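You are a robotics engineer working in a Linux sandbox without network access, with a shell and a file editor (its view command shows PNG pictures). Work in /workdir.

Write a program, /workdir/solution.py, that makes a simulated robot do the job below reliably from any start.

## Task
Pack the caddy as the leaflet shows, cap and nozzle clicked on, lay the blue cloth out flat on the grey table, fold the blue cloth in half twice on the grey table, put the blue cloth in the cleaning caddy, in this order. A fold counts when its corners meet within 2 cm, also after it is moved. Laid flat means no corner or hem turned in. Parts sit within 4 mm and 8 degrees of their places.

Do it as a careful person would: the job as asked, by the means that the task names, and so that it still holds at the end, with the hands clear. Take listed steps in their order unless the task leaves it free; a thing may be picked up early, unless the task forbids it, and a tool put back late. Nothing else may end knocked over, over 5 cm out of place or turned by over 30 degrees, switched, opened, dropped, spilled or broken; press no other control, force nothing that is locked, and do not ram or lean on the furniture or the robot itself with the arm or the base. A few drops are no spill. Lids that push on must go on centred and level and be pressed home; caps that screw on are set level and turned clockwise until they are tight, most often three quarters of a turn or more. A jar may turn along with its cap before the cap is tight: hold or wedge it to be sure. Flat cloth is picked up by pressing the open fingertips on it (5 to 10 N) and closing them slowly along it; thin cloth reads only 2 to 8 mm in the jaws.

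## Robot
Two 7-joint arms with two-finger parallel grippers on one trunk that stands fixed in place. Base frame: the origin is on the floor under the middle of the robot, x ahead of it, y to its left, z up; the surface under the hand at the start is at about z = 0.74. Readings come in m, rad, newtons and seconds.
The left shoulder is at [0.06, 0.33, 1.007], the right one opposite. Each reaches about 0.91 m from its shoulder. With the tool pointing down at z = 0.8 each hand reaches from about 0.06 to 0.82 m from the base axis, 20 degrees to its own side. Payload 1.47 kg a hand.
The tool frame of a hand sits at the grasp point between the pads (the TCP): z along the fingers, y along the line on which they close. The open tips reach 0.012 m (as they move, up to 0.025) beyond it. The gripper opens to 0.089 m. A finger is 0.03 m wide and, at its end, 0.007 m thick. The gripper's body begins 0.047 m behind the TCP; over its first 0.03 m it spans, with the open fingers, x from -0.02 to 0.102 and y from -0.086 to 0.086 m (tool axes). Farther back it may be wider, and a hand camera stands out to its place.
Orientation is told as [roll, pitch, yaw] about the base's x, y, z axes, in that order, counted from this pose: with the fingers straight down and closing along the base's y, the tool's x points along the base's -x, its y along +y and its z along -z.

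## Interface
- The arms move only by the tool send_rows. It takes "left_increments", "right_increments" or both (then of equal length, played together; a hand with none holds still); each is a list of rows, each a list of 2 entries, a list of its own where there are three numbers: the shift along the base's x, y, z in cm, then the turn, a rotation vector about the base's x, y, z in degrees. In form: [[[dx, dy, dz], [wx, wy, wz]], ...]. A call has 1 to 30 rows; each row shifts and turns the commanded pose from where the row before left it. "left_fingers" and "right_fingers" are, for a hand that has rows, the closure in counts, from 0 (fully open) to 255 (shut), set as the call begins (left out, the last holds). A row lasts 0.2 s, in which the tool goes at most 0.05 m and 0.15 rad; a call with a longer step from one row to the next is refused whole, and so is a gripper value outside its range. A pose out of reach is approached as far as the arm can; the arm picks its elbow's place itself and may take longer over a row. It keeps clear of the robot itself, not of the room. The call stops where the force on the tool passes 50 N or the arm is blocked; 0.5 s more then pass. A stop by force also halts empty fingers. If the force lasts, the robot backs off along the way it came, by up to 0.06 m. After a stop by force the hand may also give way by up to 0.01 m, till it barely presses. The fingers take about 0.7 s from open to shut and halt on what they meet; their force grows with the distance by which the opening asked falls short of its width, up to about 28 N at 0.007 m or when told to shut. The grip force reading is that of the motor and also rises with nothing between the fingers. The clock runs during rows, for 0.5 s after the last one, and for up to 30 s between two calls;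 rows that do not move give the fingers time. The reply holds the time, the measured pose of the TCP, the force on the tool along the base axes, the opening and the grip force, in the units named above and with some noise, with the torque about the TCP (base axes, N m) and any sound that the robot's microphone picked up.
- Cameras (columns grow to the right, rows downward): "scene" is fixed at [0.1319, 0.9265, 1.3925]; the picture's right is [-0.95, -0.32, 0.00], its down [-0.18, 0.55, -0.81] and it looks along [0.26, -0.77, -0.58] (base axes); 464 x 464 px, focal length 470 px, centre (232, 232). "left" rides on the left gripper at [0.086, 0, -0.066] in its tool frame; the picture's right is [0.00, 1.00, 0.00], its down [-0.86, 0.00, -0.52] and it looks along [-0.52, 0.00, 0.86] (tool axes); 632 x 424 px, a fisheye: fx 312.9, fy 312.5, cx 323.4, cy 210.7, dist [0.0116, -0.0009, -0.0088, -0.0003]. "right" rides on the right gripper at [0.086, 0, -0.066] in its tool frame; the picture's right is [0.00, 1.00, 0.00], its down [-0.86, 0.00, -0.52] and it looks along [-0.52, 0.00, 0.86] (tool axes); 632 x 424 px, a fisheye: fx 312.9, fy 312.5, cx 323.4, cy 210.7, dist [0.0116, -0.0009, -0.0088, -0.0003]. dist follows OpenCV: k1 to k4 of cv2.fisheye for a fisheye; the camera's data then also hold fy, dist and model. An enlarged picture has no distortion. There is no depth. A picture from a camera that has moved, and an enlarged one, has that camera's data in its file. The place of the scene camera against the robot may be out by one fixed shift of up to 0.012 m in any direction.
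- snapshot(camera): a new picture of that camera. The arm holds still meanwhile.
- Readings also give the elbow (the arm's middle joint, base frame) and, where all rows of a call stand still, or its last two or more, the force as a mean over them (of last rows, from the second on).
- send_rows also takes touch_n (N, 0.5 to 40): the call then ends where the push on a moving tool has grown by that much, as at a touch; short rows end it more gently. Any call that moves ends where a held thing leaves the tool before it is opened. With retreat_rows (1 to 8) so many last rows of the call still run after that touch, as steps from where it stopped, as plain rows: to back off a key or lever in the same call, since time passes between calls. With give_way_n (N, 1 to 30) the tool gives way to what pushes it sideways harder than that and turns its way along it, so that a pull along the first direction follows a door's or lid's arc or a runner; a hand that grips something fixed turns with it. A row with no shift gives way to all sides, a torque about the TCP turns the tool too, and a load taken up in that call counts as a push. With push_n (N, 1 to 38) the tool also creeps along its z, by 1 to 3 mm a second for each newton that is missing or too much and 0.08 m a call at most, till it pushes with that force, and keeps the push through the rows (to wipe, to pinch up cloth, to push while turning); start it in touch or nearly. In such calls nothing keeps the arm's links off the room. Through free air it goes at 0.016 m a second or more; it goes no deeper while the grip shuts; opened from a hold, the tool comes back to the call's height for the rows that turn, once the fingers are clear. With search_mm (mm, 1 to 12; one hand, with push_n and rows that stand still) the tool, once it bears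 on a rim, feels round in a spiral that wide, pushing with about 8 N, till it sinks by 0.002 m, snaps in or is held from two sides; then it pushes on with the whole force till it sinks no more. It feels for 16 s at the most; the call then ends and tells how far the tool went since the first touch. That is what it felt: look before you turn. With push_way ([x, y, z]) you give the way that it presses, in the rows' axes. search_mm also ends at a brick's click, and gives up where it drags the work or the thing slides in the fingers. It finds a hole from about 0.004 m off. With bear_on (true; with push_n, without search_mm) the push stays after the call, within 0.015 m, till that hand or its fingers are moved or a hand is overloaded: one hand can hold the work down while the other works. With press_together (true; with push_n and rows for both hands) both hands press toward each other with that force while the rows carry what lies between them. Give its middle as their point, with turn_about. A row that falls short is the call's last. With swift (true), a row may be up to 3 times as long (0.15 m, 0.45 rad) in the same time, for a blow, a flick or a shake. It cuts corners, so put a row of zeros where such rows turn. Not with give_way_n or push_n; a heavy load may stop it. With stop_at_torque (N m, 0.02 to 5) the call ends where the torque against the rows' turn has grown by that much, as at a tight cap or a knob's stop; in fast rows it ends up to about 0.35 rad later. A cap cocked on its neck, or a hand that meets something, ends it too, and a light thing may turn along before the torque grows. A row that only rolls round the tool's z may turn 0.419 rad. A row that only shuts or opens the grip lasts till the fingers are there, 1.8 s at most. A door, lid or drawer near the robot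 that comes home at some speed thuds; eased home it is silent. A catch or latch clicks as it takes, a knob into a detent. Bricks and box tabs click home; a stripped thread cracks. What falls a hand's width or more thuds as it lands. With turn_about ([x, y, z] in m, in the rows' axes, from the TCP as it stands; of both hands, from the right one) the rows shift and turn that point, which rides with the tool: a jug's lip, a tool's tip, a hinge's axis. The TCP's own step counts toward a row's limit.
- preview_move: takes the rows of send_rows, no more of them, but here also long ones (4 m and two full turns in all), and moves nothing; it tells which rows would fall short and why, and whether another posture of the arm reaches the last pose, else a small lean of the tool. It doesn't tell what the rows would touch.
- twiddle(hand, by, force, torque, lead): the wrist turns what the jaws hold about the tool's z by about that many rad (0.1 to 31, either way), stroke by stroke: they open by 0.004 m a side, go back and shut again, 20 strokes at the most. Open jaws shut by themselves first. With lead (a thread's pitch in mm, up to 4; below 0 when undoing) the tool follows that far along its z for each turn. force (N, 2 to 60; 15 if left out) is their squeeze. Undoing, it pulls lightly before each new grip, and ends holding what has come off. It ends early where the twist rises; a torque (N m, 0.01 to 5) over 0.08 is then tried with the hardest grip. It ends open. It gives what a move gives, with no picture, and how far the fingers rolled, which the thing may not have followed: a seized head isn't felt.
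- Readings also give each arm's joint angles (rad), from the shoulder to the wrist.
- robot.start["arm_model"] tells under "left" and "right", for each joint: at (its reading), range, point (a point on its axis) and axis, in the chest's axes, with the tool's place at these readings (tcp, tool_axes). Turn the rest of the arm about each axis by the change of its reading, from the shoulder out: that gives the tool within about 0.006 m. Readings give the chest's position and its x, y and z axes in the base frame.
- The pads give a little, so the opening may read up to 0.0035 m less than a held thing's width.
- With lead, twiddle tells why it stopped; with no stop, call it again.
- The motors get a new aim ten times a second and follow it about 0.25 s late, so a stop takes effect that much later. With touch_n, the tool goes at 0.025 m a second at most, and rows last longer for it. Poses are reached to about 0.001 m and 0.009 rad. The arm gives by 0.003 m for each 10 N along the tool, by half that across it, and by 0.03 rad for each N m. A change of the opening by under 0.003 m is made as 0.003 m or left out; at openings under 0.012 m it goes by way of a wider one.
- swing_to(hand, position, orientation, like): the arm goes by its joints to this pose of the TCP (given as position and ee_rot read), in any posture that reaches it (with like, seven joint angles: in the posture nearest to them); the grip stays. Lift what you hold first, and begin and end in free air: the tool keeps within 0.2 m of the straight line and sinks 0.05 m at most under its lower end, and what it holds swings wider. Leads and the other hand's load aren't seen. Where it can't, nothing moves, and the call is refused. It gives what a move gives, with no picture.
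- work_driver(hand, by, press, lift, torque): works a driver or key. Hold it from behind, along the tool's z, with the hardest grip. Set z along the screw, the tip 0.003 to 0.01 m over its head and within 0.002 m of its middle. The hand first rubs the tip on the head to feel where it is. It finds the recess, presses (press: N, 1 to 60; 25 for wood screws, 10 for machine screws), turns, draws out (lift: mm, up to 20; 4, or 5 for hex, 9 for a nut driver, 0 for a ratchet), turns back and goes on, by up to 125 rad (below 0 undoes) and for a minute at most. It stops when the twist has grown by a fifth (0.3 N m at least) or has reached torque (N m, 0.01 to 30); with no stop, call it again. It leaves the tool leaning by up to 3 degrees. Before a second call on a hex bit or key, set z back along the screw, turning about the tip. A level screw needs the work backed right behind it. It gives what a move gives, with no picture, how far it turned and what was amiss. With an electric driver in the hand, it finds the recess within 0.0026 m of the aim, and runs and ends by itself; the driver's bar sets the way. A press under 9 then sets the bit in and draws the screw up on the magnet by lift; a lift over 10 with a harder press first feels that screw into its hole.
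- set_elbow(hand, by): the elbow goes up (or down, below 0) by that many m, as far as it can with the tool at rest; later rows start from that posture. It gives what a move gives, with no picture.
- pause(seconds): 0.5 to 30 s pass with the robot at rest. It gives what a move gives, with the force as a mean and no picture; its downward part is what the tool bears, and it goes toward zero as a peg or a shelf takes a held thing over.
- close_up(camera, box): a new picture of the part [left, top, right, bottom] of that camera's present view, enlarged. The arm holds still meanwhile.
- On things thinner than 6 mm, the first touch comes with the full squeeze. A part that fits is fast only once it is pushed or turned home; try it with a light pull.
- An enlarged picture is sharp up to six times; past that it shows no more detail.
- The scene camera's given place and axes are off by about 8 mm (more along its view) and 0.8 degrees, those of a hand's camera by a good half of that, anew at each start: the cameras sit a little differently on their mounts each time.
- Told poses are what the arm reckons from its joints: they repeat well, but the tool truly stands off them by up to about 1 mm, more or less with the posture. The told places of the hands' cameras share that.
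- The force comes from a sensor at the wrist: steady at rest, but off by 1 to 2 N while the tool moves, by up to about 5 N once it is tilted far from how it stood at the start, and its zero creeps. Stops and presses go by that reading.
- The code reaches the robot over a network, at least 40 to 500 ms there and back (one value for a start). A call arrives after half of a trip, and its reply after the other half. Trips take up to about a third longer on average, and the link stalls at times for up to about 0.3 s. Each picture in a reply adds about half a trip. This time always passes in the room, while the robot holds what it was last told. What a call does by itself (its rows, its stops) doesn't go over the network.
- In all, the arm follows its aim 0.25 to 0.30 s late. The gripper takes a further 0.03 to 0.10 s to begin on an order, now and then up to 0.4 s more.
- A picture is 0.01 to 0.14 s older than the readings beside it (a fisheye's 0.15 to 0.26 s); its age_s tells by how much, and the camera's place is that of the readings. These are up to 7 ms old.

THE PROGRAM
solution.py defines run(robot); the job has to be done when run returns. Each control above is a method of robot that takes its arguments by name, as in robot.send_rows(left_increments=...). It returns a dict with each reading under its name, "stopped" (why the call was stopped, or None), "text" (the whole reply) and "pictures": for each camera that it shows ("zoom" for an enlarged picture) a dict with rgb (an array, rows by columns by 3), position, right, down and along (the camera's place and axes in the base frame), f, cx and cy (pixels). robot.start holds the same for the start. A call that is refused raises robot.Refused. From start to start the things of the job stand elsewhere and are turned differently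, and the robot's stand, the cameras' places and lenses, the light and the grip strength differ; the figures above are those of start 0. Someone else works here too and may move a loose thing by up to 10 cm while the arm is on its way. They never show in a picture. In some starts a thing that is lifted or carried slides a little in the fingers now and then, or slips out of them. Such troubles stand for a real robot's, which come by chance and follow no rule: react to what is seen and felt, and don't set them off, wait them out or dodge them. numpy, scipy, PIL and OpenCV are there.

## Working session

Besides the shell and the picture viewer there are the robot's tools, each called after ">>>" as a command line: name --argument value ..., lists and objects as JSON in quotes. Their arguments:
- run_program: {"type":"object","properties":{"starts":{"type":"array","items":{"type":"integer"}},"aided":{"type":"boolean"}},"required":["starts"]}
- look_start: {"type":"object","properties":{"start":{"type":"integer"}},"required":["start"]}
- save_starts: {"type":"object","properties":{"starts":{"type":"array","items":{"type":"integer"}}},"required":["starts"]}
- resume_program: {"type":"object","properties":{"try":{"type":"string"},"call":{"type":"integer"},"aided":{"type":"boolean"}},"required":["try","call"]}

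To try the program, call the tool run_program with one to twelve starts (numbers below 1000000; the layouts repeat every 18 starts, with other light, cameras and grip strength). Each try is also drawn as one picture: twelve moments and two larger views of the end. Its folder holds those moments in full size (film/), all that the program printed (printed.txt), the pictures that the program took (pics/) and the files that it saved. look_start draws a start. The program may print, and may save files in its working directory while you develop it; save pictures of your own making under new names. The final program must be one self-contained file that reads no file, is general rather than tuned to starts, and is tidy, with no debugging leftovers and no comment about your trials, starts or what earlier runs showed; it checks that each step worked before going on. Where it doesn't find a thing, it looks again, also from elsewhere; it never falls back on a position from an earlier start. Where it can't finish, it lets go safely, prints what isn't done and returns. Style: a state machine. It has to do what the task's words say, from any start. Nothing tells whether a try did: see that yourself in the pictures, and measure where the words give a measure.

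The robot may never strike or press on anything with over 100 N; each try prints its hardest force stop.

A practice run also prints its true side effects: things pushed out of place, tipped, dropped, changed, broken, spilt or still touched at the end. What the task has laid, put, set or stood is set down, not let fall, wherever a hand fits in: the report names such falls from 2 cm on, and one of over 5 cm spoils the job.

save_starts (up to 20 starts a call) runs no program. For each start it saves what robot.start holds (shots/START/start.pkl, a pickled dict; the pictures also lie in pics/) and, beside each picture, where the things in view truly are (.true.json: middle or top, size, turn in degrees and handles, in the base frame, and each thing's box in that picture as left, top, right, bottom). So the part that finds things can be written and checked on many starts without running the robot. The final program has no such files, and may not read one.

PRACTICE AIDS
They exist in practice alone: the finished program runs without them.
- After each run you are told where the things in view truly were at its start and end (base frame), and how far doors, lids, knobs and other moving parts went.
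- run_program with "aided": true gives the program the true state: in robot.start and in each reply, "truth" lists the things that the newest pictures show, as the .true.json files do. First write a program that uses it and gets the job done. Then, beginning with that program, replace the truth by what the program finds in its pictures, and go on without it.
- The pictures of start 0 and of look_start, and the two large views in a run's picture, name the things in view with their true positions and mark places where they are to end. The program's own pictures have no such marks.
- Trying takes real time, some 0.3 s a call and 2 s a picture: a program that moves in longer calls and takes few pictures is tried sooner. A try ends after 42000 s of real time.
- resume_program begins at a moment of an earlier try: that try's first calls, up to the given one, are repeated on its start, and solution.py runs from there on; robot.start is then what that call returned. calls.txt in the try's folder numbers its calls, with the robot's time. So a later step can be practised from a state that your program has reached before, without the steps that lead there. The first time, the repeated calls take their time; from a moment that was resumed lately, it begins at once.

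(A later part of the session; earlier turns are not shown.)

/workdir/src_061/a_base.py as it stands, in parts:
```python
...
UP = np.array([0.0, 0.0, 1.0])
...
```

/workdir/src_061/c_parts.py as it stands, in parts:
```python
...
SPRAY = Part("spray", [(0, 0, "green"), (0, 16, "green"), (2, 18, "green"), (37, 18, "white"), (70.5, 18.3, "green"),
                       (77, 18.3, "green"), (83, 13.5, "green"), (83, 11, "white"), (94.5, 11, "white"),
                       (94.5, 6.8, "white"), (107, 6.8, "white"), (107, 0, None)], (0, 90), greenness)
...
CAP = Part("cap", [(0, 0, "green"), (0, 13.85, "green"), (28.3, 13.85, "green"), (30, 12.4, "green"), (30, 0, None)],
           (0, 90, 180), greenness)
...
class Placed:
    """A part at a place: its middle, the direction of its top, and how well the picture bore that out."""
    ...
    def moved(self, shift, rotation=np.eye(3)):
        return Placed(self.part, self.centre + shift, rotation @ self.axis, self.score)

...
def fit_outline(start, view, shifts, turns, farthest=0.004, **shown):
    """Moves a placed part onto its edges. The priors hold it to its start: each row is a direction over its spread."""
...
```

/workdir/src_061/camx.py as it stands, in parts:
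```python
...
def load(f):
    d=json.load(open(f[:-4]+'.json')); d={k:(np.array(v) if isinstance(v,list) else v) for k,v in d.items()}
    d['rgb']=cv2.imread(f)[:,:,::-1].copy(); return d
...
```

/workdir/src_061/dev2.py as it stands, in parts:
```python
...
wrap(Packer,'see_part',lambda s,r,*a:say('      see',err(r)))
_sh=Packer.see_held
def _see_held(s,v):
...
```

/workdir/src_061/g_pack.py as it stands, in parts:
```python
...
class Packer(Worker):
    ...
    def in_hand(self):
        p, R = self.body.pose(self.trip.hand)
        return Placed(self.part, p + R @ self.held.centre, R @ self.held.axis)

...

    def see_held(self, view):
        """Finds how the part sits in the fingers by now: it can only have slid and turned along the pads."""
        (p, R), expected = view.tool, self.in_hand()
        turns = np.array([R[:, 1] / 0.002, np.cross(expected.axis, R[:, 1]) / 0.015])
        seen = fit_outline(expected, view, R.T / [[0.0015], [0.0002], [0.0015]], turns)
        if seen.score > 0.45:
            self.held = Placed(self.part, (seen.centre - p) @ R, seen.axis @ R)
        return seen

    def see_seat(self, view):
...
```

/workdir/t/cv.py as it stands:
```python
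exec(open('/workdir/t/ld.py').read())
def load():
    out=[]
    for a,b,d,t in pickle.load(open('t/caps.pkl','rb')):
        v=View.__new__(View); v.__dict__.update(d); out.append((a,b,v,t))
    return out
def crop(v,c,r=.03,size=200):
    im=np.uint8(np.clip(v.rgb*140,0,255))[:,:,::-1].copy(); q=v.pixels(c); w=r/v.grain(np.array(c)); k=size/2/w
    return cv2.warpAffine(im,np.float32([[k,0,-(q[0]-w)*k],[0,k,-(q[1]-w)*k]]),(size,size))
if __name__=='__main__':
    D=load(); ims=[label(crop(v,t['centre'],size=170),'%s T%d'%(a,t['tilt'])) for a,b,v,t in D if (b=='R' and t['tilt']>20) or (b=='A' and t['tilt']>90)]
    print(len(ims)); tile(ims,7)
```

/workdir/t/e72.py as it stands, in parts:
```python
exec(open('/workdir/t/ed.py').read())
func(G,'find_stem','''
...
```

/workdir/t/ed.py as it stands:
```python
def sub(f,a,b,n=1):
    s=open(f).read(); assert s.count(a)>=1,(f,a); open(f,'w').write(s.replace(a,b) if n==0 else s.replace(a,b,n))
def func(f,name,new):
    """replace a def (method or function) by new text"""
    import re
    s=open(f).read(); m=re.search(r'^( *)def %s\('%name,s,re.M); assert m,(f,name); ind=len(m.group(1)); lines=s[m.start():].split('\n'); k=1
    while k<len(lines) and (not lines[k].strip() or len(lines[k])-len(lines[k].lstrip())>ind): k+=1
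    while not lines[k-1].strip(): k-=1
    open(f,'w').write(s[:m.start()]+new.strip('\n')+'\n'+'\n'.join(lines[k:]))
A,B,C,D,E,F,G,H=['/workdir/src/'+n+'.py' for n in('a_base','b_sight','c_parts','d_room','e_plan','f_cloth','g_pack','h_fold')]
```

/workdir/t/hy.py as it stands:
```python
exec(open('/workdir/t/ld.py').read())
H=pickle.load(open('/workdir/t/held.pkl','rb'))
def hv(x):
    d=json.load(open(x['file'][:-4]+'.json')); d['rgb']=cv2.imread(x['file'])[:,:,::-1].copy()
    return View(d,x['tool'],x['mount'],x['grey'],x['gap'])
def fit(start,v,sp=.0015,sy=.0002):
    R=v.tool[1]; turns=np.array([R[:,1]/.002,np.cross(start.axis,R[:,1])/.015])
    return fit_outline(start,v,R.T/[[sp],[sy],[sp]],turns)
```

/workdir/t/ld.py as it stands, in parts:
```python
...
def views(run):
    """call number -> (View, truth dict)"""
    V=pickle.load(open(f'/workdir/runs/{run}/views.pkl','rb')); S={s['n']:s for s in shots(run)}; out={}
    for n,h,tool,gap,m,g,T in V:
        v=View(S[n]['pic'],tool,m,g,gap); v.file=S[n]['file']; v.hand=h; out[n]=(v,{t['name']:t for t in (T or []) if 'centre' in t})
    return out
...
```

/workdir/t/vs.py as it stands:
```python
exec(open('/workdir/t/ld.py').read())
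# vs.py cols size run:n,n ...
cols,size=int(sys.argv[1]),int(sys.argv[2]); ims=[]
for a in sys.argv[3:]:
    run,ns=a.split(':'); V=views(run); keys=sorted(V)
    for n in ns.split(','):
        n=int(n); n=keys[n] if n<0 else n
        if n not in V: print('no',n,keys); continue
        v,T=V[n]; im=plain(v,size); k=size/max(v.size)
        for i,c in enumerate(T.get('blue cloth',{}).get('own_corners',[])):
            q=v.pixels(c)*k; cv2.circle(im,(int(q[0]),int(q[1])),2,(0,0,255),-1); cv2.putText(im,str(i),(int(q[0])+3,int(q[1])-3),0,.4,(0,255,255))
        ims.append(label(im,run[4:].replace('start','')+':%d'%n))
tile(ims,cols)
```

```bash
cd /workdir && cat src/c_parts.py
```

```text
# ---------------------------------------------------------------- the parts

class Part:
    """A round part: its profile as (height, radius, colour up to the next ring) in mm, how it can rest, the image
    in which its edges show best, the score that a true fit reaches, and how closely its edges follow the profile."""

    def __init__(self, name, profile, tilts, edge_image, fair_fit=0.42, finest=0.0009):
        self.name, self.tilts, self.edge_image = name, np.radians(tilts), edge_image
        self.fair_fit, self.finest = fair_fit, finest
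        self.heights, self.radii = np.array([ring[:2] for ring in profile]).T / 1000
        self.colours = [ring[2] for ring in profile[:-1]]
        self.edged = [colour not in (None, "white") for colour in self.colours]
        self.length, self.radius = self.heights.max(), self.radii.max()

    def radius_at(self, height):
        return float(np.interp(height, self.heights[1:-1], self.radii[1:-1]))

    def rise(self, axis):
        """The height of its middle over its lowest point."""
        heights = (self.heights - self.length / 2) * axis[2] - self.radii * np.linalg.norm(axis[:2])
        return float(-heights.min())


def redness(view, inside):
    return view.rgb @ np.float32([0.5, -1, 0.5])


def greenness(view, inside):
    return -redness(view, inside)


def blackness(view, inside):
    """Falls from a black part to whatever is beside it, but no further from its shadow to the lit table."""
    light = view.rgb.max(2)
    own = np.median(light[inside]) if inside.any() else 0.3
    return -0.6 * np.log(np.clip(light, 0.05, 1.6 * own + 0.03))


def lack_of_blue(view, inside):
    return -view.rgb[..., 2]


SPRAY = Part("spray", [(0, 0, "green"), (0, 16, "green"), (2, 18, "green"), (37, 18, "white"), (70.5, 18.3, "green"),
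                       (77, 18.3, "green"), (83, 13.5, "green"), (83, 11, "white"), (94.5, 11, "white"),
                       (94.5, 6.8, "white"), (107, 6.8, "white"), (107, 0, None)], (0, 90), greenness)
BLOWER = Part("blower", [(0, 0, "red"), (0, 17.3, "red"), (2.5, 20.3, "red"), (28, 20.3, "red"), (40, 25.2, "red"),
                         (60, 25.2, "red"), (66, 22.5, "red"), (82, 9.4, "red"), (85, 9.4, "red"), (85, 3.8, None),
                         (95, 3.8, None), (95, 0, None)], (0, 82.6), redness)
CAP = Part("cap", [(0, 0, "green"), (0, 13.85, "green"), (28.3, 13.85, "green"), (30, 12.4, "green"), (30, 0, None)],
           (0, 90, 180), greenness)
NOZZLE = Part("nozzle", [(0, 0, "dark"), (0, 7.15, "dark"), (15, 7.15, "dark"), (45.8, 2, "dark"), (45.8, 0, None)],
              (100, 0), blackness, 0.55)
BRUSH = Part("brush", [(0, 0, None), (0, 8, None), (15, 8, "yellow"), (66, 8, None), (83, 8, "dark"),
                       (106, 12.1, "dark"), (114, 5.6, "dark"), (114, 0, None)], (0, 88), lack_of_blue, 0.55, 0.002)
PARTS = (SPRAY, BRUSH, BLOWER, CAP, NOZZLE)


@dataclass
class Placed:
    """A part at a place: its middle, the direction of its top, and how well the picture bore that out."""
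    part: Part
    centre: np.ndarray
    axis: np.ndarray
    score: float = 1.0

    def at(self, height):
        return self.centre + np.multiply.outer(np.asarray(height) - self.part.length / 2, self.axis)

    @property
    def tilt(self):
        return angle(self.axis, UP)

    def rings(self, count=20):
        first = unit(np.cross(self.axis, [0.13, 0.57, 0.81]))
        turns = np.arange(count)[:, None] * 2 * np.pi / count
        spokes = np.cos(turns) * first + np.sin(turns) * np.cross(self.axis, first)
        return self.at(self.part.heights)[:, None] + self.part.radii[:, None, None] * spokes

    def moved(self, shift, rotation=np.eye(3)):
        return Placed(self.part, self.centre + shift, rotation @ self.axis, self.score)

    def stencil(self, eye, to_pixels, shape):
        """The number of the profile's section that shows in each pixel, from 1; 0 beside the part."""
        rings = np.int32(np.clip(to_pixels(self.rings()), -2000, 2000) * 16)
        heights = self.part.heights
        level = (eye - self.at(0)) @ self.axis
        image = np.zeros(shape, np.uint8)
        for i in np.argsort(-np.abs((heights[1:] + heights[:-1]) / 2 - level)):
            cv2.fillConvexPoly(image, cv2.convexHull(rings[i:i + 2].reshape(-1, 2)), int(i) + 1, shift=4)
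        return image

    def cover(self, view):
        return self.stencil(view.origin, view.pixels, view.rgb.shape[:2]) > 0

    def outline(self, view, floor=0.0, hidden=False):
        """Points and normals of the coloured sections' silhouette, as far as it shows above that height."""
        h, r = self.part.heights, self.part.radii
        level = (view.origin - self.at(0)) @ self.axis
        away = view.origin - self.at(level)
        facing, distance = unit(away), np.linalg.norm(away)
        faces = unit(np.c_[np.diff(h), -np.diff(r)])
        found = []
        for i, edged in enumerate(self.part.edged):
            foreshortened = (h[i + 1] - h[i]) * distance / np.hypot(distance, level - h[i])
            count = int(np.hypot(foreshortened, r[i + 1] - r[i]) / 0.002)
            for s in (np.arange(count) + 0.5) / max(count, 1) if edged and faces[i, 0] > 0.1 else ():
                height, radius = h[i] + s * (h[i + 1] - h[i]), r[i] + s * (r[i + 1] - r[i])
                cosine = faces[i] @ (radius, height - level) / (faces[i, 0] * distance)
                if abs(cosine) < 1:
                    found += [(height, radius, side * np.arccos(cosine), *faces[i]) for side in (1, -1)]
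            for phi in np.arange(0.5, int(3000 * r[i])) * 2 * np.pi / max(int(3000 * r[i]), 1) if i else ():
                sight = np.array([distance * np.cos(phi) - r[i], level - h[i]])
                if edged and self.part.edged[i - 1] and (faces[i - 1] @ sight) * (faces[i] @ sight) < 0:
                    normal = np.array([sight[1], -sight[0]])
                    found.append((h[i], r[i], phi, *(normal * np.sign(normal @ (faces[i - 1] + faces[i])))))
        height, radius, phi, outwards, upwards = np.array(found).T
        spokes = np.outer(np.cos(phi), facing) + np.outer(np.sin(phi), np.cross(self.axis, facing))
        points = self.at(height) + radius[:, None] * spokes
        normals = unit(outwards[:, None] * spokes + np.outer(upwards, self.axis))
        beside = points + 2.5 * view.grain(self.centre) * normals
        free = view.sample(self.cover(view) | view.fingers | hidden, beside) < 0.5
        return points[free & (points[:, 2] > floor)], normals[free & (points[:, 2] > floor)]


def resting(part, tilt, azimuth, support, view, point):
    """The part at rest in that way, with its middle on the line of sight to the point."""
    axis = np.cos(tilt) * UP + np.sin(tilt) * heading(azimuth)
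    ray = point - view.origin
    return Placed(part, view.origin + ray * (support + part.rise(axis) - view.origin[2]) / ray[2], axis)


def ways_to_rest(part, supports):
    for tilt in part.tilts:
        yield from product((tilt,), np.arange(24) * np.pi / 12 if 0 < tilt < 3 else (0.0,), supports)


def match_shapes(part, view, evidence, seed, supports):
    """Every way for the part to rest near that point, scored by how it covers its colours; best first."""
    cell, sight = part.length / 32, unit(seed - view.origin)
    across = unit(np.cross(sight, view.axes[1]))
    plane = np.array([across, np.cross(sight, across)])

    def to_cells(points):
        rays = points - view.origin
        return rays @ plane.T / (rays @ sight)[..., None] * np.linalg.norm(seed - view.origin) / cell + 32

    grid = seed + (np.dstack(np.meshgrid(np.arange(101), np.arange(101))) - 50) * cell @ plane
    unseen = np.nan_to_num(view.sample(view.fingers | (~view.on_table & (part is NOZZLE)), grid), nan=1.0)
    seen = {colour: np.nan_to_num(view.sample(image, grid)) for colour, image in evidence.items()}
    matches = []
    for tilt, azimuth, support in ways_to_rest(part, supports):
        sections = resting(part, tilt, azimuth, support, view, seed).stencil(view.origin, to_cells, (65, 65))
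        around = cv2.dilate(np.uint8(sections > 0), np.ones((9, 9))) > 0
        score, area = 0.0, 1.0
        for colour in evidence:
            inside = np.array([False] + [own == colour for own in part.colours])[sections]
            score += cv2.matchTemplate(seen[colour], np.float32(inside * 2.0 - around), cv2.TM_CCORR)
            score += cv2.matchTemplate(unseen, np.float32(inside * 0.25), cv2.TM_CCORR)
            area += inside.sum()
        _, best, _, (column, row) = cv2.minMaxLoc(score, np.uint8(around[50:13:-1, 50:13:-1]))
        placed = resting(part, tilt, azimuth, support, view, grid[row + 32, column + 32])
        matches.append(replace(placed, score=best / area))
    return sorted(matches, key=lambda placed: -placed.score)


def in_work_area(point):
    """On the table, and short of the leaflet and the basket."""
    x, y = point[:2]
    return NEAR_EDGE - 0.03 < x < (FAR_EDGE if y > -0.2 else 0.69) and abs(y) < 0.72


def spot(part, view, room, near=None):
    """Rough places of the part in a picture, each as its list of matches."""
    taken = view.fingers | room.hides(view, but=part)
    evidence = {colour: view.coloured(colour) & ~taken for colour in dict.fromkeys(part.colours[::-1]) if colour}
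    width = max(1, int(min(0.25 * part.radius, 0.003) / view.grain(view.on_level(view.size / 2, TABLE))))
    seeds = []
    for colour in (colour for colour in evidence if colour != "white"):
        solid = cv2.morphologyEx(np.uint8(evidence[colour]), cv2.MORPH_OPEN, np.ones((width, width)))
        _, _, stats, middles = cv2.connectedComponentsWithStats(solid)
        for pixels, middle in zip(stats[1:, cv2.CC_STAT_AREA], middles[1:]):
            for height in (0.02, 0.09) if part is SPRAY or part is BRUSH and colour == "dark" else (0.02,):
                seed = view.on_level(middle, TABLE + height)
                share = pixels * view.grain(seed) ** 2 / (part.radius * min(part.length, 4 * part.radius))
                close = near is None or np.linalg.norm((seed - near)[:2]) < 0.14
                if close and 0.15 < share < 6 and in_work_area(seed):
                    seeds.append((abs(np.log(share / 1.3)) + (colour == "dark"), seed))
    seeds = [seed for _, seed in sorted(seeds, key=lambda pair: pair[0])[:8]]
    places = [match_shapes(part, view, evidence, seed, room.supports(seed, 0.05)) for seed in seeds]
    places = [[placed for placed in matches if in_work_area(placed.centre) and room.bears(placed, 0.012)]
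              for matches in places]
    for matches in places:
        matches[:3] = sorted(matches[:3], key=lambda placed: -placed.score - 0.05 * room.bears(placed, 0.004))
    return [matches for matches in places if matches and matches[0].score > 0.3]


def merit(placed):
    """A rough match's score, made up for what the parts of several colours lose by them."""
    return placed.score * (1.65 if placed.part in (SPRAY, BRUSH) else 1.0)


def sightings(parts, view, room, near=None):
    """Rough places of these parts, the likeliest first; none overlaps a better one of its part, or another's best."""
    kept, claims = [], []
    for matches in sorted((m for part in parts for m in spot(part, view, room, near)), key=lambda m: -merit(m[0])):
        part, cover = matches[0].part, matches[0].cover(view)
        rivals = [claim for claim, only in claims if only in (None, part)]
        if all((cover & claim).sum() < 0.35 * min(cover.sum(), claim.sum()) for claim in rivals):
            claims.append((cover, part if any(known[0].part is part for known in kept) else None))
            kept.append(matches)
    return kept


def ruled_out(placed, view, seen):
    """Whether the close view that shows the seen part has no room for that other one, or shows its place bare."""
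    spine, other_spine = (p.at(np.linspace(0.15, 0.85, 9) * p.part.length) for p in (placed, seen))
    if np.linalg.norm(spine[:, None] - other_spine, axis=-1).min() < 0.6 * (placed.part.radius + seen.part.radius):
        return True
    shown = view.sample(view.fingers | seen.cover(view), spine) < 0.5
    own = np.any([view.coloured(colour) for colour in set(placed.part.colours) - {None}], axis=0)
    width = int(0.016 / view.grain(placed.centre))
    return shown.all() and not (view.sample(cv2.dilate(np.uint8(own), np.ones((width, width))), spine) > 0.5).any()


def settle(placed, view, plane=np.eye(3), step=0.0):
    """Slides and turns a roughly placed part in a plane, to where most of its outline meets some edge."""
    points, normals = placed.outline(view)
    if len(points) < 12:
        return placed
    image, every = placed.part.edge_image(view, placed.cover(view)), len(points) // 45 + 1
    step = max(view.grain(placed.centre), placed.part.length / 100, step)
    shifts = step * np.array(list(product(range(-9, 10), repeat=2))) @ plane[:2]
    best = (0.0, placed)
    for yaw in np.radians(range(-14, 15, 2)) if abs(placed.axis @ plane[2]) < 0.9 else (0.0,):
        R = turn(yaw * plane[2])
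        tried = placed.centre + (points[::every] - placed.centre) @ R.T + shifts[:, None]
        across = 0.8 * step * normals[::every] @ R.T
        fall = np.nan_to_num(view.sample(image, tried - across) - view.sample(image, tried + across))
        scores = np.sqrt(np.clip(np.maximum(fall, -0.5 * fall), 0, 0.15)).mean(1)
        if scores.max() > best[0]:
            best = (scores.max(), placed.moved(shifts[scores.argmax()], R))
    return best[1]


def fit_outline(start, view, shifts, turns, farthest=0.004, **shown):
    """Moves a placed part onto its edges. The priors hold it to its start: each row is a direction over its spread."""
    placed, image = start, start.part.edge_image(view, start.cover(view))
    for reach in np.geomspace(farthest, start.part.finest, 5 if farthest > 0.002 else 3):
        reach = max(reach, 2.5 * view.grain(start.centre))
        points, normals = placed.outline(view, **shown)
        if len(points) < 12:
            return replace(start, score=0.0)
        leans = np.cross(placed.axis, turns)
        prior_rows = np.r_[np.c_[shifts, 0 * shifts], np.c_[0 * leans, leans], np.eye(6) * np.repeat([30, 1], 3)]
        prior_misses = np.r_[shifts @ (start.centre - placed.centre), turns @ (start.axis - placed.axis), [0] * 6]
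        equations = edge_equations(view, image, points, normals, placed.centre, reach, 0.03)
        step, met = robust_solution(*equations, reach / 6, prior_rows, prior_misses)
        placed = replace(placed.moved(step[:3], turn(step[3:])), score=met)
    return placed


def fit_resting(start, view):
    level = np.eye(3)[:2] if abs(start.axis[2]) > 0.99 else UP[None]
    return fit_outline(settle(start, view), view, UP[None] / 0.0002, level / 0.004, start.part.length / 40)


def by_edges(expected, view, room):
    """Rough matches close to where the part is expected, found by its edges where light or shadow blurs its colours."""
    colour, rise = expected.part.colours[2], expected.part.rise(expected.axis)
    own = np.array([False] + [section == colour for section in expected.part.colours])
    axes = (expected.axis, expected.axis * [-1, -1, 1]) if abs(expected.axis[2]) < 0.5 else (expected.axis,)
    others = [at_height(expected.centre, support + rise) for support in room.supports(expected.centre, 0.012)]
    centres = [expected.centre] + [centre for centre in others if abs(centre[2] - expected.centre[2]) > 0.012]
    matches = [settle(Placed(expected.part, *place, 0.45), view, step=0.0015) for place in product(centres, axes)]
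    covers = [own[placed.stencil(view.origin, view.pixels, view.rgb.shape[:2])] for placed in matches]
    return [placed for placed, cover in zip(matches, covers) if view.coloured(colour)[cover].sum() > 0.35 * cover.sum()]


def shows_shoulder(bottle, view):
    """Whether the picture has the bottle's colour where its shoulder should be."""
    ring = bottle.at(0.076) + 0.85 * bottle.part.radius_at(0.076) * SPOKES
    return np.mean(view.sample(view.coloured(bottle.part.colours[0]), ring) > 0.5) > 0.25


def wrong_way_round(cap, view):
    """Whether the picture has the cap's hollow end, with its deeper and uneven green, where the closed one should be,
    or the reverse. Ends that are seen edge on tell nothing."""
    facing = unit(view.origin - cap.centre) @ cap.axis
    spokes = unit(cap.rings(48)[1] - cap.at(0))
    disc = cap.at(CAP.length * (facing > 0)) + np.linspace(0.001, 0.008, 6)[:, None, None] * spokes
    end = view.sample(view.rgb, disc)
    whole = view.rgb[cap.cover(view) & view.coloured("green")]
    if abs(facing) < 0.25 or len(whole) < 50 or np.isnan(end).any():
        return False
    deeper = np.percentile(end[..., 0] / end[..., 1], 30) < 0.73 * np.percentile(whole[:, 0] / whole[:, 1], 70)
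    uneven = np.percentile(end[..., 1], 70) > 1.35 * np.percentile(end[..., 1], 20)
    return (deeper or uneven) == (facing > 0)


def propped_up(placed, view, room):
    """A lying part with its top end lifted on to the board, if that is where the end appears."""
    part = placed.part
    heights = np.array([[TABLE + part.radii[1]], [BOARD_TOP + part.radii[-2]]])
    foot, tip = view.on_level(view.pixels(placed.at([0, part.length])), heights)
    floors = look_up(room.floors(), np.array([foot, tip]))
    if abs(placed.axis[2]) > 0.3 or not np.allclose(floors, [TABLE, BOARD_TOP]):
        return replace(placed, score=0.0)
    return fit_resting(Placed(part, (foot + tip) / 2, unit(tip - foot)), view)


def askew_in(hole, part, view):
    """The part with its foot in that hole, sunk or stuck, leaning the way that best covers its colours."""
    colours = sorted(set(part.colours) - {None})
    kinds = np.array([0] + [0 if own is None else 1 + colours.index(own) for own in part.colours])
    seen = np.select([view.coloured(colour) for colour in colours], 1 + np.arange(len(colours)))[::2, ::2]

    def agreement(placed):
        sections = placed.stencil(view.origin, lambda points: view.pixels(points) / 2, seen.shape)
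        shown = kinds[sections] * ~view.fingers[::2, ::2]
        return 3 * (seen[shown > 0] == shown[shown > 0]).sum() - (shown > 0).sum()

    axes = [unit([x, y, 1]) for x, y in product(np.linspace(-0.4, 0.4, 21), repeat=2) if np.hypot(x, y) < 0.41]
    fits = []
    for foot in (HOLE_FLOOR + 0.001, hole[2] - 0.006):
        to_middle = part.length / 2 - np.array([0.005, 0.005, 0])
        leans = (Placed(part, at_height(hole, foot) + to_middle * axis, axis) for axis in axes)
        fits.append(fit_outline(max(leans, key=agreement), view, np.eye(3) / 0.002, np.eye(3) / 0.05))
    sunk, stuck = fits
    return stuck if stuck.score > sunk.score + 0.15 else sunk


def pin_down(matches, view, room):
    """The exact place of a part from its rough matches."""
    kinds = {}
    for placed in matches:
        forward = placed.axis[:2] @ matches[0].axis[:2] >= 0
        kinds.setdefault((round(placed.tilt, 2), round(placed.centre[2], 3), forward), placed)
    fits = [fit_resting(placed, view) for placed in kinds.values() if placed.score > matches[0].score - 0.35]
    best = max(fits, key=lambda placed: placed.score + 0.3 * room.bears(placed, 0.003))
    propped = propped_up(best, view, room)
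    if propped.score > max(best.score - 0.03, 0.4):
        return propped
    if best.score < 0.45:
        loose = fit_outline(best, view, UP[None] / 0.01, np.eye(3) / 0.3)
        best = replace(loose, score=loose.score - 0.15) if loose.score > best.score + 0.2 else best
    if best.part is CAP and wrong_way_round(best, view):
        best = replace(fit_resting(replace(best, axis=-best.axis), view), score=best.score)
    return best


# ---------------------------------------------------------------- the caddy and the board

class Slab:
    """A flat wooden thing, in its own frame: its outline, its pockets, its round holes and its pegs."""

    def __init__(self, top, colour, outline, pockets=(), holes=(), pegs=()):
        self.top, self.colour, self.outline = top, colour, self.corners(*outline)
        self.pockets, self.holes, self.pegs = [self.corners(*pocket) for pocket in pockets], holes, pegs
        points, outward = [], []
        for corners, way in [(self.outline, 1)] + [(pocket, -1) for pocket in self.pockets]:
            for a, b in zip(corners, np.roll(corners, -1, 0)):
                shares = np.linspace(0.05, 0.95, int(np.linalg.norm(b - a) / 0.012) + 4)
                points += list(a + shares[:, None] * (b - a))
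                outward += [way * unit(np.cross(b - a, UP))] * len(shares)
        for x, y, radius in holes if pockets else ():
            points += list([x, y, 0] + radius * SPOKES)
            outward += list(-SPOKES)
        self.edge_points, self.edge_outward = np.array(points), np.array(outward)

    @staticmethod
    def corners(left, near, right, far):
        return np.array([[left, near, 0], [right, near, 0], [right, far, 0], [left, far, 0]])


SPOKES = np.array([heading(a) for a in np.arange(20) * np.pi / 10])
HOLES = {SPRAY: (-0.085, 0.118, 0.0195), BRUSH: (0.0, 0.118, 0.0091), BLOWER: (0.085, 0.118, 0.0215)}
CADDY = Slab(CADDY_TOP, "tan", (-0.123, -0.155, 0.123, 0.155), [(-0.118, -0.15, 0.118, 0.078)], HOLES.values())
BOARD = Slab(BOARD_TOP, "wood", (-0.04, -0.16, 0.04, 0.16), holes=[(0, 0, 0.009)], pegs=[(0, 0.06, 0), (0, -0.06, 0)])


@dataclass
class Laid:
    """A slab on the table, by the middle of its top and its turn, and how well the picture bore that out."""
    slab: Slab
    centre: np.ndarray
    yaw: float
    score: float = 1.0

    def place(self, own):
        return self.centre + np.asarray(own, float) @ turn(self.yaw * UP).T

    def own(self, point):
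        return (np.asarray(point, float) - self.centre) @ turn(self.yaw * UP)


def wood_image(view):
    return view.rgb @ np.float32([0.8, 0.4, -0.5])


def spot_slab(slab, view, room):
    """A slab's rough place: its edges are tried at every turn round the patch that best fills its outline."""
    cell = 0.004
    grid = np.dstack([*np.meshgrid(np.arange(0.0, 1.0, cell), np.arange(-0.95, 0.75, cell)), np.zeros((425, 250))])
    grid += slab.top * UP
    wood = np.nan_to_num(view.sample(view.coloured(slab.colour) & ~view.fingers, grid))
    for laid in (laid for known, laid in room.slabs.items() if known is not slab):
        wood[(np.abs(laid.own(grid)) < laid.slab.outline[2] + 0.01)[..., :2].all(-1)] = 0
    filled = 0.0
    for yaw in np.arange(18) * np.pi / 18:
        corners = Laid(slab, np.zeros(3), yaw).place(slab.outline)[:, :2] / cell + 55
        inside = cv2.fillConvexPoly(np.zeros((111, 111), np.float32), np.int32(corners), 1)
        filled = np.maximum(filled, cv2.filter2D(wood, -1, 2 * inside - cv2.dilate(inside, np.ones((19, 19)))))
    filled[(grid[..., 0] < NEAR_EDGE) | (grid[..., 0] > FAR_EDGE) | (np.abs(grid[..., 1]) > 0.62)] = 0
    image = view.sample(wood_image(view), grid)
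    slopes = [np.clip(np.nan_to_num(cv2.Sobel(image, cv2.CV_32F, *order)), -0.8, 0.8) for order in ((1, 0), (0, 1))]
    shifts = np.array(list(product(range(-11, 12), repeat=2)))
    best = Laid(slab, grid[0, 0], 0.0, 0.0)
    while best.score < 0.5 and filled.max() > 0.1 * inside.sum():
        seed = grid[np.unravel_index(filled.argmax(), filled.shape)]
        filled[np.linalg.norm(grid - seed, axis=-1) < 0.2] = 0
        for yaw in np.arange(180) * np.pi / 90:
            cells = np.rint((Laid(slab, seed, yaw).place(slab.edge_points) - grid[0, 0])[:, :2] / cell).astype(int)
            columns, rows = np.clip(cells + shifts[:, None], 0, np.array(image.shape[::-1]) - 1).transpose(2, 0, 1)
            normals = slab.edge_outward @ turn(yaw * UP).T
            scores = -(slopes[0][rows, columns] * normals[:, 0] + slopes[1][rows, columns] * normals[:, 1]).mean(1)
            if scores.max() > best.score:
                best = Laid(slab, seed + np.r_[shifts[scores.argmax()] * cell, 0], yaw, scores.max())
    return best


def fit_slab(laid, view, hidden):
    """Moves a slab onto its edges; the score is the share of those in view that are met. It may seem to lean a little,
    since the arm doesn't know its own pose exactly."""
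    slab, image, lean = laid.slab, wood_image(view), np.zeros(3)
    spread = np.array([0.01, 0.01, 0.001, 0.007, 0.007, 0.05])
    for reach in (0.005, 0.004, 0.0025, 0.0015, 0.001):
        reach = max(reach, 2 * view.grain(laid.centre))
        shown = view.sample(hidden | view.fingers, laid.place(slab.edge_points)) < 0.5
        if shown.sum() < 12:
            return replace(laid, score=0.0)
        R = turn(lean) @ turn(laid.yaw * UP)
        points, outward = laid.centre + slab.edge_points[shown] @ R.T, slab.edge_outward[shown] @ R.T
        normals = across_view(view, points, np.cross(UP, outward), outward)
        equations = edge_equations(view, image, points, normals, laid.centre, reach, 0.03)
        step, met = robust_solution(*equations, reach / 5, np.diag(1 / spread),
                                    np.r_[0, 0, slab.top - laid.centre[2], -lean] / spread)
        laid, lean = Laid(slab, laid.centre + step[:3], laid.yaw + step[5], met), lean + step[3:] * [1, 1, 0]
    return replace(laid, centre=at_height(laid.centre, slab.top))
```

```bash
cd /workdir && cat > t/hz.py <<'EOF'
exec(open('/workdir/t/hy.py').read())
print(len(H), H[0].keys())
for k,v in H[0].items(): print(k, str(v)[:120])
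EOF
python3 t/hz.py; cat t/cs.py | head -40; cat exp/c1.py | head -80
```

```text
225 dict_keys(['run', 'n', 'name', 'file', 'tool', 'gap', 'mount', 'grey', 'nominal', 'tilt', 'score', 'truth'])
run 055_start101
n 22
name spray
file /workdir/runs/055_start101/pics/028_zoom.png
tool (array([ 0.4255, -0.2471,  0.8673]), array([[-0.0013, -1.    ,  0.0004],
       [-0.3474,  0.    , -0.9377],
       [ 0.
gap 0.0356
mount [ 0.0067 -0.0012 -0.0012 -0.0033  0.0001 -0.0008]
grey [114.626  114.2002  97.4756]
nominal [ 0.4255 -0.2604  0.8643]
tilt 0.2
score 0.82
truth {'name': 'screen spray', 'centre': [0.425, -0.261, 0.864], 'size': [0.037, 0.037, 0.107], 'yaw': 45.0, 'tilt': 0, 'foot_
import re,glob,sys
for f in sorted(glob.glob('runs/%s*/log.txt'%sys.argv[1])):
    out=[]
    for l in open(f):
        l=re.sub(r'\s+',' ',l).strip()
        m=re.match(r'#\d+ t=\d+ real=\d+ ([A-Z_]+) gaps (\S+) (\S+) apart (\d+)(.*)',l)
        if l.startswith('lift side'): out.append('sk'+l.split()[-1]+('' if abs(int(l.split()[2]))>150 else 'S'))
        if 'STOP' in l and 'force' in l: out.append('!F')
        if not m: continue
        n,r=m.group(1),m.group(5)
        if n=='DRAW_OUT': out.append('L%s'%m.group(4))
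        if n=='CHECK_FIRST_FOLD': out.append('F1'+(re.search(r'MISS \d+ \d+ (.*)',r).group(1).replace('[ ','[').replace('] [','|') if 'MISS' in r else '?'))
        if n=='CLOSE_SECOND_FOLD': out.append('g%s/%s'%m.group(2,3))
        if n in('CHECK_SECOND_FOLD','FINISH'): out.append(('F2' if n[0]=='C' else 'END')+('(%s,%s)'%re.search(r'xy (\d+) 3d (\d+)',r).groups() if 'SPREAD' in r else '?'))
        if n=='UNFOLD': out.append('U')
        if n=='HANG_CLOTH' and out[-1:]==['U']: out.append('u%s/%s'%m.group(2,3))
        if n=='FIND_CORNERS': out.append('.')
    print(f[5:-8].replace('_start','_'),' '.join(out))
def ti(v): return np.round(1000*np.asarray(v)).astype(int)
def CT():
    t=truth('blue cloth'); return (np.array(t['own_corners']),t) if t else (None,None)
def cloth_line():
    C,t=CT()
    if C is None: return ''
    d=lambda i,j:np.linalg.norm(C[i]-C[j]); sp=max(d(i,j) for i in range(4) for j in range(4))
    s='open %.2f top %d '%(t['lies_open'],1000*(t['top_z']-.74))
    if sp<.1: m=at_height(C.mean(0),C[:,2].min()); return s+'SPREAD xy %d 3d %d %s at %s'%(1000*max(np.linalg.norm((p-q)[:2]) for p in C for q in C),1000*sp,ti(C-m).tolist(),ti(m))
    for a,b,c,e in((0,3,1,2),(0,1,3,2)):
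        if d(a,b)+d(c,e)<.15: return s+'MISS %d %d %s %s'%(1000*d(a,b),1000*d(c,e),ti(C[b]-C[a]),ti(C[e]-C[c]))
    return s+'C %s'%ti(C-[0,0,.74]).tolist()
def cerr(c):
    C,t=CT()
    if c is None: return 'None'
    if C is None: return '?'
    e=np.linalg.norm((C-c.point)[:,:2],axis=1); return ('C%d%s'%(e.argmin(),ti(c.point-C[e.argmin()])[:2]) if e.min()<.025 else '--')+' s%.2f'%c.score
def _quad(s,q,*a): say('      quad',None if q is None else 'len %s dents %s tips %s %s'%(ti(q.lengths),ti(q.dents),ti(np.linalg.norm(q.tips-q.points,axis=1)),[cerr(Corner(p,0,0))[:-6] for p in q.points]),'#%d'%_N[0])
wrap(Folder,'look_at_folded',_quad)
wrap(Folder,'holds_cloth',lambda s,r,hs:say('      holds',[(h[0],round(1000*s.body.gap(h),1),round(float(s.body.at(h)[2]),4)) for h in hs]))
wrap(ClothPlanner,'strip_place',lambda s,r,*a:say('      strip',r.middle-.087*r.out,'turn %d'%np.degrees(azimuth_of(-r.out))))
wrap(ClothPlanner,'stowing',lambda s,r,*a:say('      stow way %d own %s cam %d ease %.2f'%(np.degrees(azimuth_of(r[1])),np.sign(s.room.slabs[CADDY].own(s.room.slabs[CADDY].centre+r[1]))[:2],np.degrees(azimuth_of(r[0][0][1][:,0])),s.ease([{'right':r[0]}],.04)[0])))
CLOTHLIM=[4,260]
def drive2(job,state,stop=None):
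    try:
        while state and state.__name__!=stop:
            b=job.body; n=state.__name__
            if n=='after_packing': job.t0=b.reading['time_s']
            if hasattr(job,'t0'):
                say('#%d t=%.0f real=%.0f %s'%(_N[0],b.reading['time_s'],time.time()-_T0,n.upper()),'gaps %.1f %.1f apart %d'%(1000*b.gap('left'),1000*b.gap('right'),1000*np.linalg.norm(b.at('left')-b.at('right'))),cloth_line())
                if b.reading['time_s']-job.t0>CLOTHLIM[1] or job.attempts['find two corners of the cloth']>CLOTHLIM[0]: raise GiveUp('dev limit')
            else:
                h=job.trip.hand if job.trip else 'left'
                say('#%d t=%.1f real=%.0f %s %s | %s %s gap %.1f'%(_N[0],b.reading['time_s'],time.time()-_T0,n.upper(),getattr(job.part,'name',''),h[0],b.at(h),1000*b.gap(h)))
                if b.reading['time_s']>LIMIT[0] or sum(job.attempts.values())>LIMIT[1] or any(v>LIMIT[2] for k,v in job.attempts.items() if k.startswith('find')):
                    say('GIVEUP dev limit',dict(job.attempts)); print('RIGID LIMIT',job.part.name)
                    if job.held is not None: raise GiveUp('holding')
                    state=job.after_packing; continue
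            try: state=state()
            except GiveUp as e:
                if hasattr(job,'t0'): raise
                say('GIVEUP',e); print('GIVEUP',e); state=job.after_packing
    except GiveUp as e: say('GIVEUP',e); print('GIVEUP',e)
    finally: pickle.dump(_VIEWS,open('views.pkl','wb'))
    print(len(job.room.packed),'packed',job.steps_done,'done t=%.0f'%job.body.reading['time_s'],cloth_line()[:60])
class ClothOnly(Folder):
    def next_part(self): return self.after_packing
wrap(Outline,'square_corner',lambda s,r,*a:say('      square',cerr(r),'blunt %d'%(1000*s.distance_to(r.point)) if r else '',cloth_line()[14:],'#%d'%_N[0]))
wrap(Worker,'confirm_slab',lambda s,r,sl,*a:hasattr(s,'t0') and say('      confirm',r,'%.2f'%s.room.slabs[sl].score,s.room.slabs[sl].centre,(truth('cleaning caddy') or {}).get('centre')))
def rep(j,tag): say('      REP',tag,'gap %.1f z %.3f'%(1000*j.body.gap('right'),j.body.at('right')[2]),cloth_line())
wrap(Folder,'see_pinch',lambda s,r,h,*a:say('      pinch',h,cerr(r),'#%d'%_N[0]))
def _ch(s,r,pl,o):
    al=sorted([*s.whole_hems(o),*s.part_hems(o)],key=lambda h:-h[0])
    say('      choose',r.__name__,[(h[0],cerr(p),'' if p.at_corner else 'P') for h,p in s.pinches.items()],*(['out %d'%np.degrees(azimuth_of(s.hem.out)),ti(s.hem.middle)[:2]] if s.hem else []),'#%d'%_N[0],'top',*['%.2f/%d %s %s;'%(m,w,cerr(p['left'])[:2],cerr(p['right'])[:2]) for m,w,p,_ in al[:3]])
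wrap(Folder,'choose_hem',_ch)
wrap(Folder,'see_overhang',lambda s,r,e:say('      overhang',None if r is None else ti(r)[:2],'expected',ti(e)[:2],'tip',ti(s.body.at('right')-under_edge(.194,0,.7205)[0]),'C',ti(CT()[0]).tolist() if CT()[0] is not None else '','#%d'%_N[0]))
```

```bash
cd /workdir && cat > /tmp/e1.py <<'EOF'
exec(open('/workdir/t/ed.py').read())
func(G,'see_held','''
    def see_held(self, view):
        """Finds how the part sits in the fingers by now: it can only have slid and turned along the pads."""
        seen = fit_held(self.in_hand(), view)
        if seen.score > 0.45:
            p, R = view.tool
            self.held = Placed(self.part, (seen.centre - p) @ R * [1, 0, 1], seen.axis @ R)
        return seen
''')
sub(C,'def by_edges(','''def fit_held(expected, view):
    """The place of a part between the pads; a green one shows well enough to be followed over a longer slide."""
    R = view.tool[1]
    turns = np.array([R[:, 1] / 0.002, np.cross(expected.axis, R[:, 1]) / 0.015])
    fits = [fit_outline(expected, view, R.T / [[0.0015], [0.0002], [0.0015]], turns)]
    for x, z in product((-0.005, 0, 0.005), repeat=2) if expected.part in (SPRAY, CAP) else ():
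        fits.append(fit_outline(expected.moved(R @ [x, 0, z]), view, R.T / [[0.003], [0.0008], [0.003]], turns))
    return max(fits, key=lambda placed: placed.score - 15 * np.linalg.norm(placed.centre - expected.centre))


def by_edges(''')
EOF
python3 /tmp/e1.py; cat > t/hz.py <<'EOF'
exec(open('/workdir/t/hy.py').read())
rng=np.random.default_rng(0)
for name,part in (('cap',CAP),('spray',SPRAY)):
  for slide in (0,.004,.007):
    E=[];t0=time.time()
    for x in H:
        if x['name']!=name or x['truth'] is None: continue
        v=hv(x); R=v.tool[1]; c=np.array(x['truth']['centre'])
        if x['tilt']>10 or x['truth']['tilt']>10: continue
        a=rng.uniform(0,7); d=slide*(np.cos(a)*R[:,0]+np.sin(a)*R[:,2])
        e=Placed(part,np.array(x['nominal'])+d,UP)
        s=fit_held(e,v); got=s.centre-R[:,1]*((s.centre-e.centre)@R[:,1]) if s.score>.45 else e.centre
        E.append((1000*np.linalg.norm((got-c)[:2]),1000*abs((got-c)[2]),s.score))
    E=np.array(E); print(name,slide,len(E),'xy',np.percentile(E[:,0],[50,90,100]).round(1),'z',np.percentile(E[:,1],[50,90,100]).round(1),'score',np.percentile(E[:,2],[0,10,50]).round(2),'%.2fs'%((time.time()-t0)/len(E)))
EOF
python3 t/hz.py
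```

```text
cap 0 44 xy [0.8 1.6 3.9] z [1.6 3.5 4.7] score [0.53 0.63 0.77] 0.09s
cap 0.004 44 xy [0.7 1.5 3.1] z [1.7 3.5 4.5] score [0.47 0.63 0.77] 0.09s
cap 0.007 44 xy [0.8 1.6 3.7] z [1.6 3.7 9.2] score [0.37 0.61 0.76] 0.09s
spray 0 47 xy [0.9 2.  5.4] z [ 1.6  3.  11.1] score [0.33 0.67 0.79] 0.12s
spray 0.004 47 xy [0.8 2.  7.8] z [ 1.4  3.5 15. ] score [0.23 0.69 0.79] 0.12s
spray 0.007 47 xy [ 1.   3.2 10.7] z [ 1.6  6.2 15.5] score [0.25 0.53 0.78] 0.12s
```

```bash
cd /workdir && ls runs | grep -E '^0(5[5-9]|6)' | tr '\n' ' '; grep -nE '^#(12[0-9]|13[0-9]|14[0-9]|15[0-9]) ' runs/062_start114/log.txt | cut -c1-150 | head -30; python3 t/vs.py 2 500 062_start114:139,144; ls t/*.py | tr '\n' ' '
```

```text
055_start101 055_start112 055_start113 055_start114 055_start115 055_start116 055_start117 055_start118 055_start119 055_start120 055_start121 055_start122 056_start123 056_start124 056_start125 056_start126 056_start127 056_start128 056_start129 056_start130 056_start131 056_start132 056_start133 056_start134 057_start123 057_start131 058_start123 058_start124 058_start125 058_start126 058_start127 058_start128 058_start129 058_start131 059_start123 059_start131 059_start135 059_start136 059_start137 059_start138 059_start139 059_start140 059_start141 059_start142 059_start143 059_start144 060_start131 061_start113 061_start114 061_start117 061_start131 061_start135 061_start136 061_start138 061_start139 061_start141 061_start40 061_start51 061_start69 062_start114 062_start122 062_start138 062_start140 062_start145 062_start147 062_start149 062_start152 062_start154 062_start156 062_start159 062_start40 114:#124 t=296.6 real=414 CHECK_SEAT cap | r [ 0.5832 -0.4344  0.8828] gap 47.3
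115:#126 t=297.9 real=416 NOTE_PACKED cap | r [ 0.5832 -0.4341  0.8825] gap 88.4
116:#126 t=297.9 real=416 PRESS_HOME cap | r [ 0.5832 -0.4341  0.8825] gap 88.4
117:#133 t=312.9 real=431 FIND_BASE cap | r [ 0.5792 -0.5196  0.942 ] gap 88.9
119:#135 t=315.1 real=436 FIND_PART cap | r [ 0.5396 -0.5185  1.0582] gap 88.9
122:#137 t=319.0 real=443 REACH_FOR_PART cap | r [ 0.4601 -0.5805  1.0598] gap 88.9
126:#139 t=326.2 real=452 GRASP_PART cap | r [ 0.6128 -0.4062  0.828 ] gap 88.9
127:#142 t=331.6 real=457 CARRY_PART cap | r [ 0.6449 -0.3984  0.7755] gap 27.5
128:#143 t=335.3 real=464 AIM_PART cap | r [ 0.5391 -0.5461  0.9621] gap 27.5
131:#144 t=335.3 real=465 SEAT_PART cap | r [ 0.5391 -0.5461  0.9621] gap 27.5
139:#151 t=362.8 real=516 CHECK_SEAT cap | r [ 0.5402 -0.5378  0.9372] gap 47.5
140:#153 t=364.1 real=518 NOTE_PACKED cap | r [ 0.5404 -0.5378  0.937 ] gap 88.9
141:#153 t=364.1 real=518 PRESS_HOME cap | r [ 0.5404 -0.5378  0.937 ] gap 88.9
t/b44.py t/bo.py t/bru.py t/cal1.py t/cd.py t/cf.py t/col.py t/cs.py t/cv.py t/cw.py t/cx.py t/dry.py t/e1.py t/e2.py t/e31.py t/e32.py t/e33.py t/e34.py t/e35.py t/e36.py t/e37.py t/e43.py t/e44.py t/e45.py t/e46.py t/e58.py t/e59.py t/e70.py t/e71.py t/e72.py t/ear.py t/ed.py t/f1.py t/fin1.py t/fin2.py t/free.py t/h1.py t/h2.py t/h3.py t/h4.py t/h5.py t/h6.py t/h7.py t/h8.py t/h9.py t/hd1.py t/hg.py t/hx.py t/hy.py t/hz.py t/j7.py t/jq.py t/k1.py t/k2.py t/k3.py t/k4.py t/k5.py t/k6.py t/k7.py t/lay.py t/ld.py t/mkroom.py t/mock.py t/mv.py t/np1.py t/np2.py t/nz.py t/nz2.py t/nz3.py t/nz4.py t/o1.py t/o2.py t/o3.py t/o4.py t/ov.py t/pl.py t/pl2.py t/pl3.py t/prof.py t/pv.py t/q1.py t/q2.py t/q3.py t/q4.py t/q5.py t/q6.py t/q7.py t/q8.py t/q9.py t/sf.py t/sim.py t/sl.py t/sl2.py t/so.py t/sp.py t/sp1.py t/sp2.py t/sq.py t/st1.py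 t/st2.py t/st3.py t/sv.py t/tl.py t/tp.py t/tr.py t/tt.py t/u1.py t/u2.py t/u3.py t/u4.py t/u5.py t/u6.py t/vs.py t/vw.py t/x.py 
```

View /workdir/v/a.png

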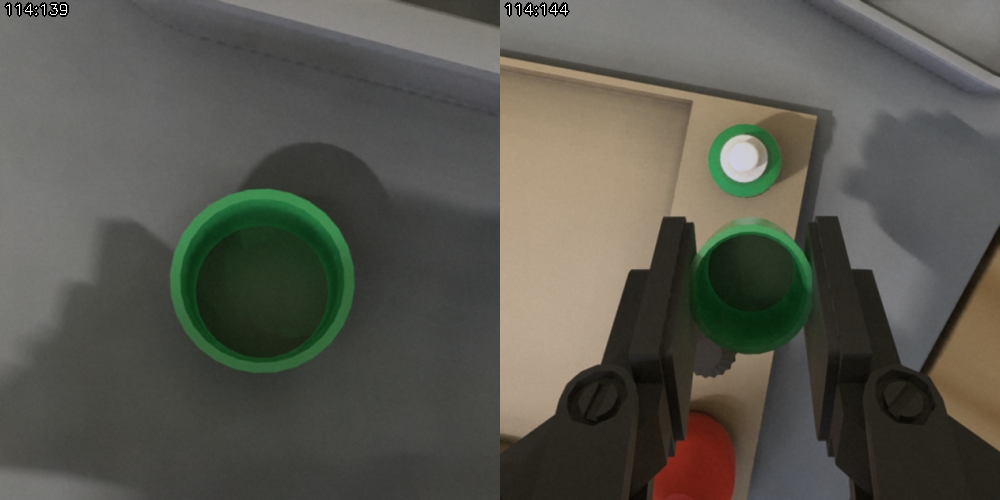

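```bash
cd /workdir && cat t/cw.py | head -40; ls -la t/*.pkl | head -20; python3 - <<'EOF'
import pickle
V=pickle.load(open('/workdir/runs/062_start114/views.pkl','rb'))
for n,h,tool,gap,m,g,T in V:
    if n==139: print([t for t in T if 'cap' in t['name']])
EOF
```

```text
exec(open('t/cv.py').read().replace("__name__=='__main__'","0"))
D=load(); rng=np.random.default_rng(0)
HOL={'045_38:71','045_39:77','045_47:82','045_51:91','047_63:67','047_63:74','047_63:86','047_63:102','047_64:117','047_64:119','047_69:78'}
rows=[]
for a,b,v,t in D:
    tilt=np.radians(t['tilt']); best=None
    for az in (np.arange(72)*np.pi/36 if .5<tilt<2.6 else [0]):
        ax=np.cos(tilt)*UP+np.sin(tilt)*heading(az) if .5<tilt<2.6 else UP
        p=Placed(CAP,np.array(t['centre']),ax); c=p.cover(v); g=v.coloured('green'); s=(c&g).sum()/(c|g).sum()
        if best is None or s>best[0]: best=(s,p)
    p=best[1]; facing=unit(v.origin-p.centre)@p.axis
    F=[]
    for k in range(12):
        q=p.moved(rng.normal(0,.0015,3)*(k>0)); end=q.at(CAP.length*(facing>0)); spokes=unit(q.rings(48)[1]-q.at(0))
        inner=v.sample(v.rgb,end+np.linspace(.001,.008,6)[:,None,None]*spokes).reshape(-1,3)
        wall=v.rgb[q.cover(v)&v.coloured('green')]
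        pale=inner[:,0]/inner[:,1]; wp=wall[:,0]/wall[:,1]
        F.append((np.nanpercentile(pale,30),np.nanpercentile(pale,30)/np.percentile(wp,70),np.nanpercentile(inner[:,1],30),np.nanpercentile(inner[:,1],70)/np.nanpercentile(inner[:,1],20),open_end_shows(q,v) or 0))
    F=np.array(F,float); rows.append((a in HOL,a,b,t['tilt'],abs(facing),F))
for h,a,b,T,f,F in sorted(rows,key=lambda r:(r[0],r[-1][0,0])):
    print(int(h),a,b,T,'f%.2f'%f,F[0].round(2),'min',F.min(0).round(2)[:4],'max',F.max(0).round(2)[:4],'old %.2f'%F[:,4].mean())
-rw-r--r-- 1 agent agent       591 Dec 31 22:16 t/c1.pkl
-rw-r--r-- 1 agent agent       591 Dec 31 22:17 t/c10.pkl
-rw-r--r-- 1 agent agent       591 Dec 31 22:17 t/c11.pkl
-rw-r--r-- 1 agent agent       591 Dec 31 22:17 t/c12.pkl
-rw-r--r-- 1 agent agent       591 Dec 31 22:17 t/c14.pkl
-rw-r--r-- 1 agent agent       591 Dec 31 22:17 t/c16.pkl
-rw-r--r-- 1 agent agent       591 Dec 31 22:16 t/c2.pkl
-rw-r--r-- 1 agent agent       591 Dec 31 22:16 t/c4.pkl
-rw-r--r-- 1 agent agent       591 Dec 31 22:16 t/c5.pkl
-rw-r--r-- 1 agent agent       591 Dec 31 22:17 t/c6.pkl
-rw-r--r-- 1 agent agent       591 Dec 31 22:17 t/c8.pkl
-rw-r--r-- 1 agent agent       591 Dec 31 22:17 t/c9.pkl
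-rw-r--r-- 1 agent agent 321189733 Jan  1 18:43 t/caps.pkl
-rw-r--r-- 1 agent agent     87711 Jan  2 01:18 t/hd.pkl
-rw-r--r-- 1 agent agent    127233 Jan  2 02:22 t/held.pkl
-rw-r--r-- 1 agent agent    335394 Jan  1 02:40 t/room0.pkl
-rw-r--r-- 1 agent agent    335394 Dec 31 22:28 t/room1.pkl
-rw-r--r-- 1 agent agent    335394 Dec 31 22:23 t/room10.pkl
-rw-r--r-- 1 agent agent    335394 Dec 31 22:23 t/room11.pkl
-rw-r--r-- 1 agent agent    335394 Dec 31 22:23 t/room12.pkl
[{'name': 'spray cap', 'centre': [0.654, -0.394, 0.755], 'size': [0.028, 0.028, 0.03], 'yaw': 114.0, 'tilt': 180, 'foot_top_z': [0.74, 0.77]}]
```

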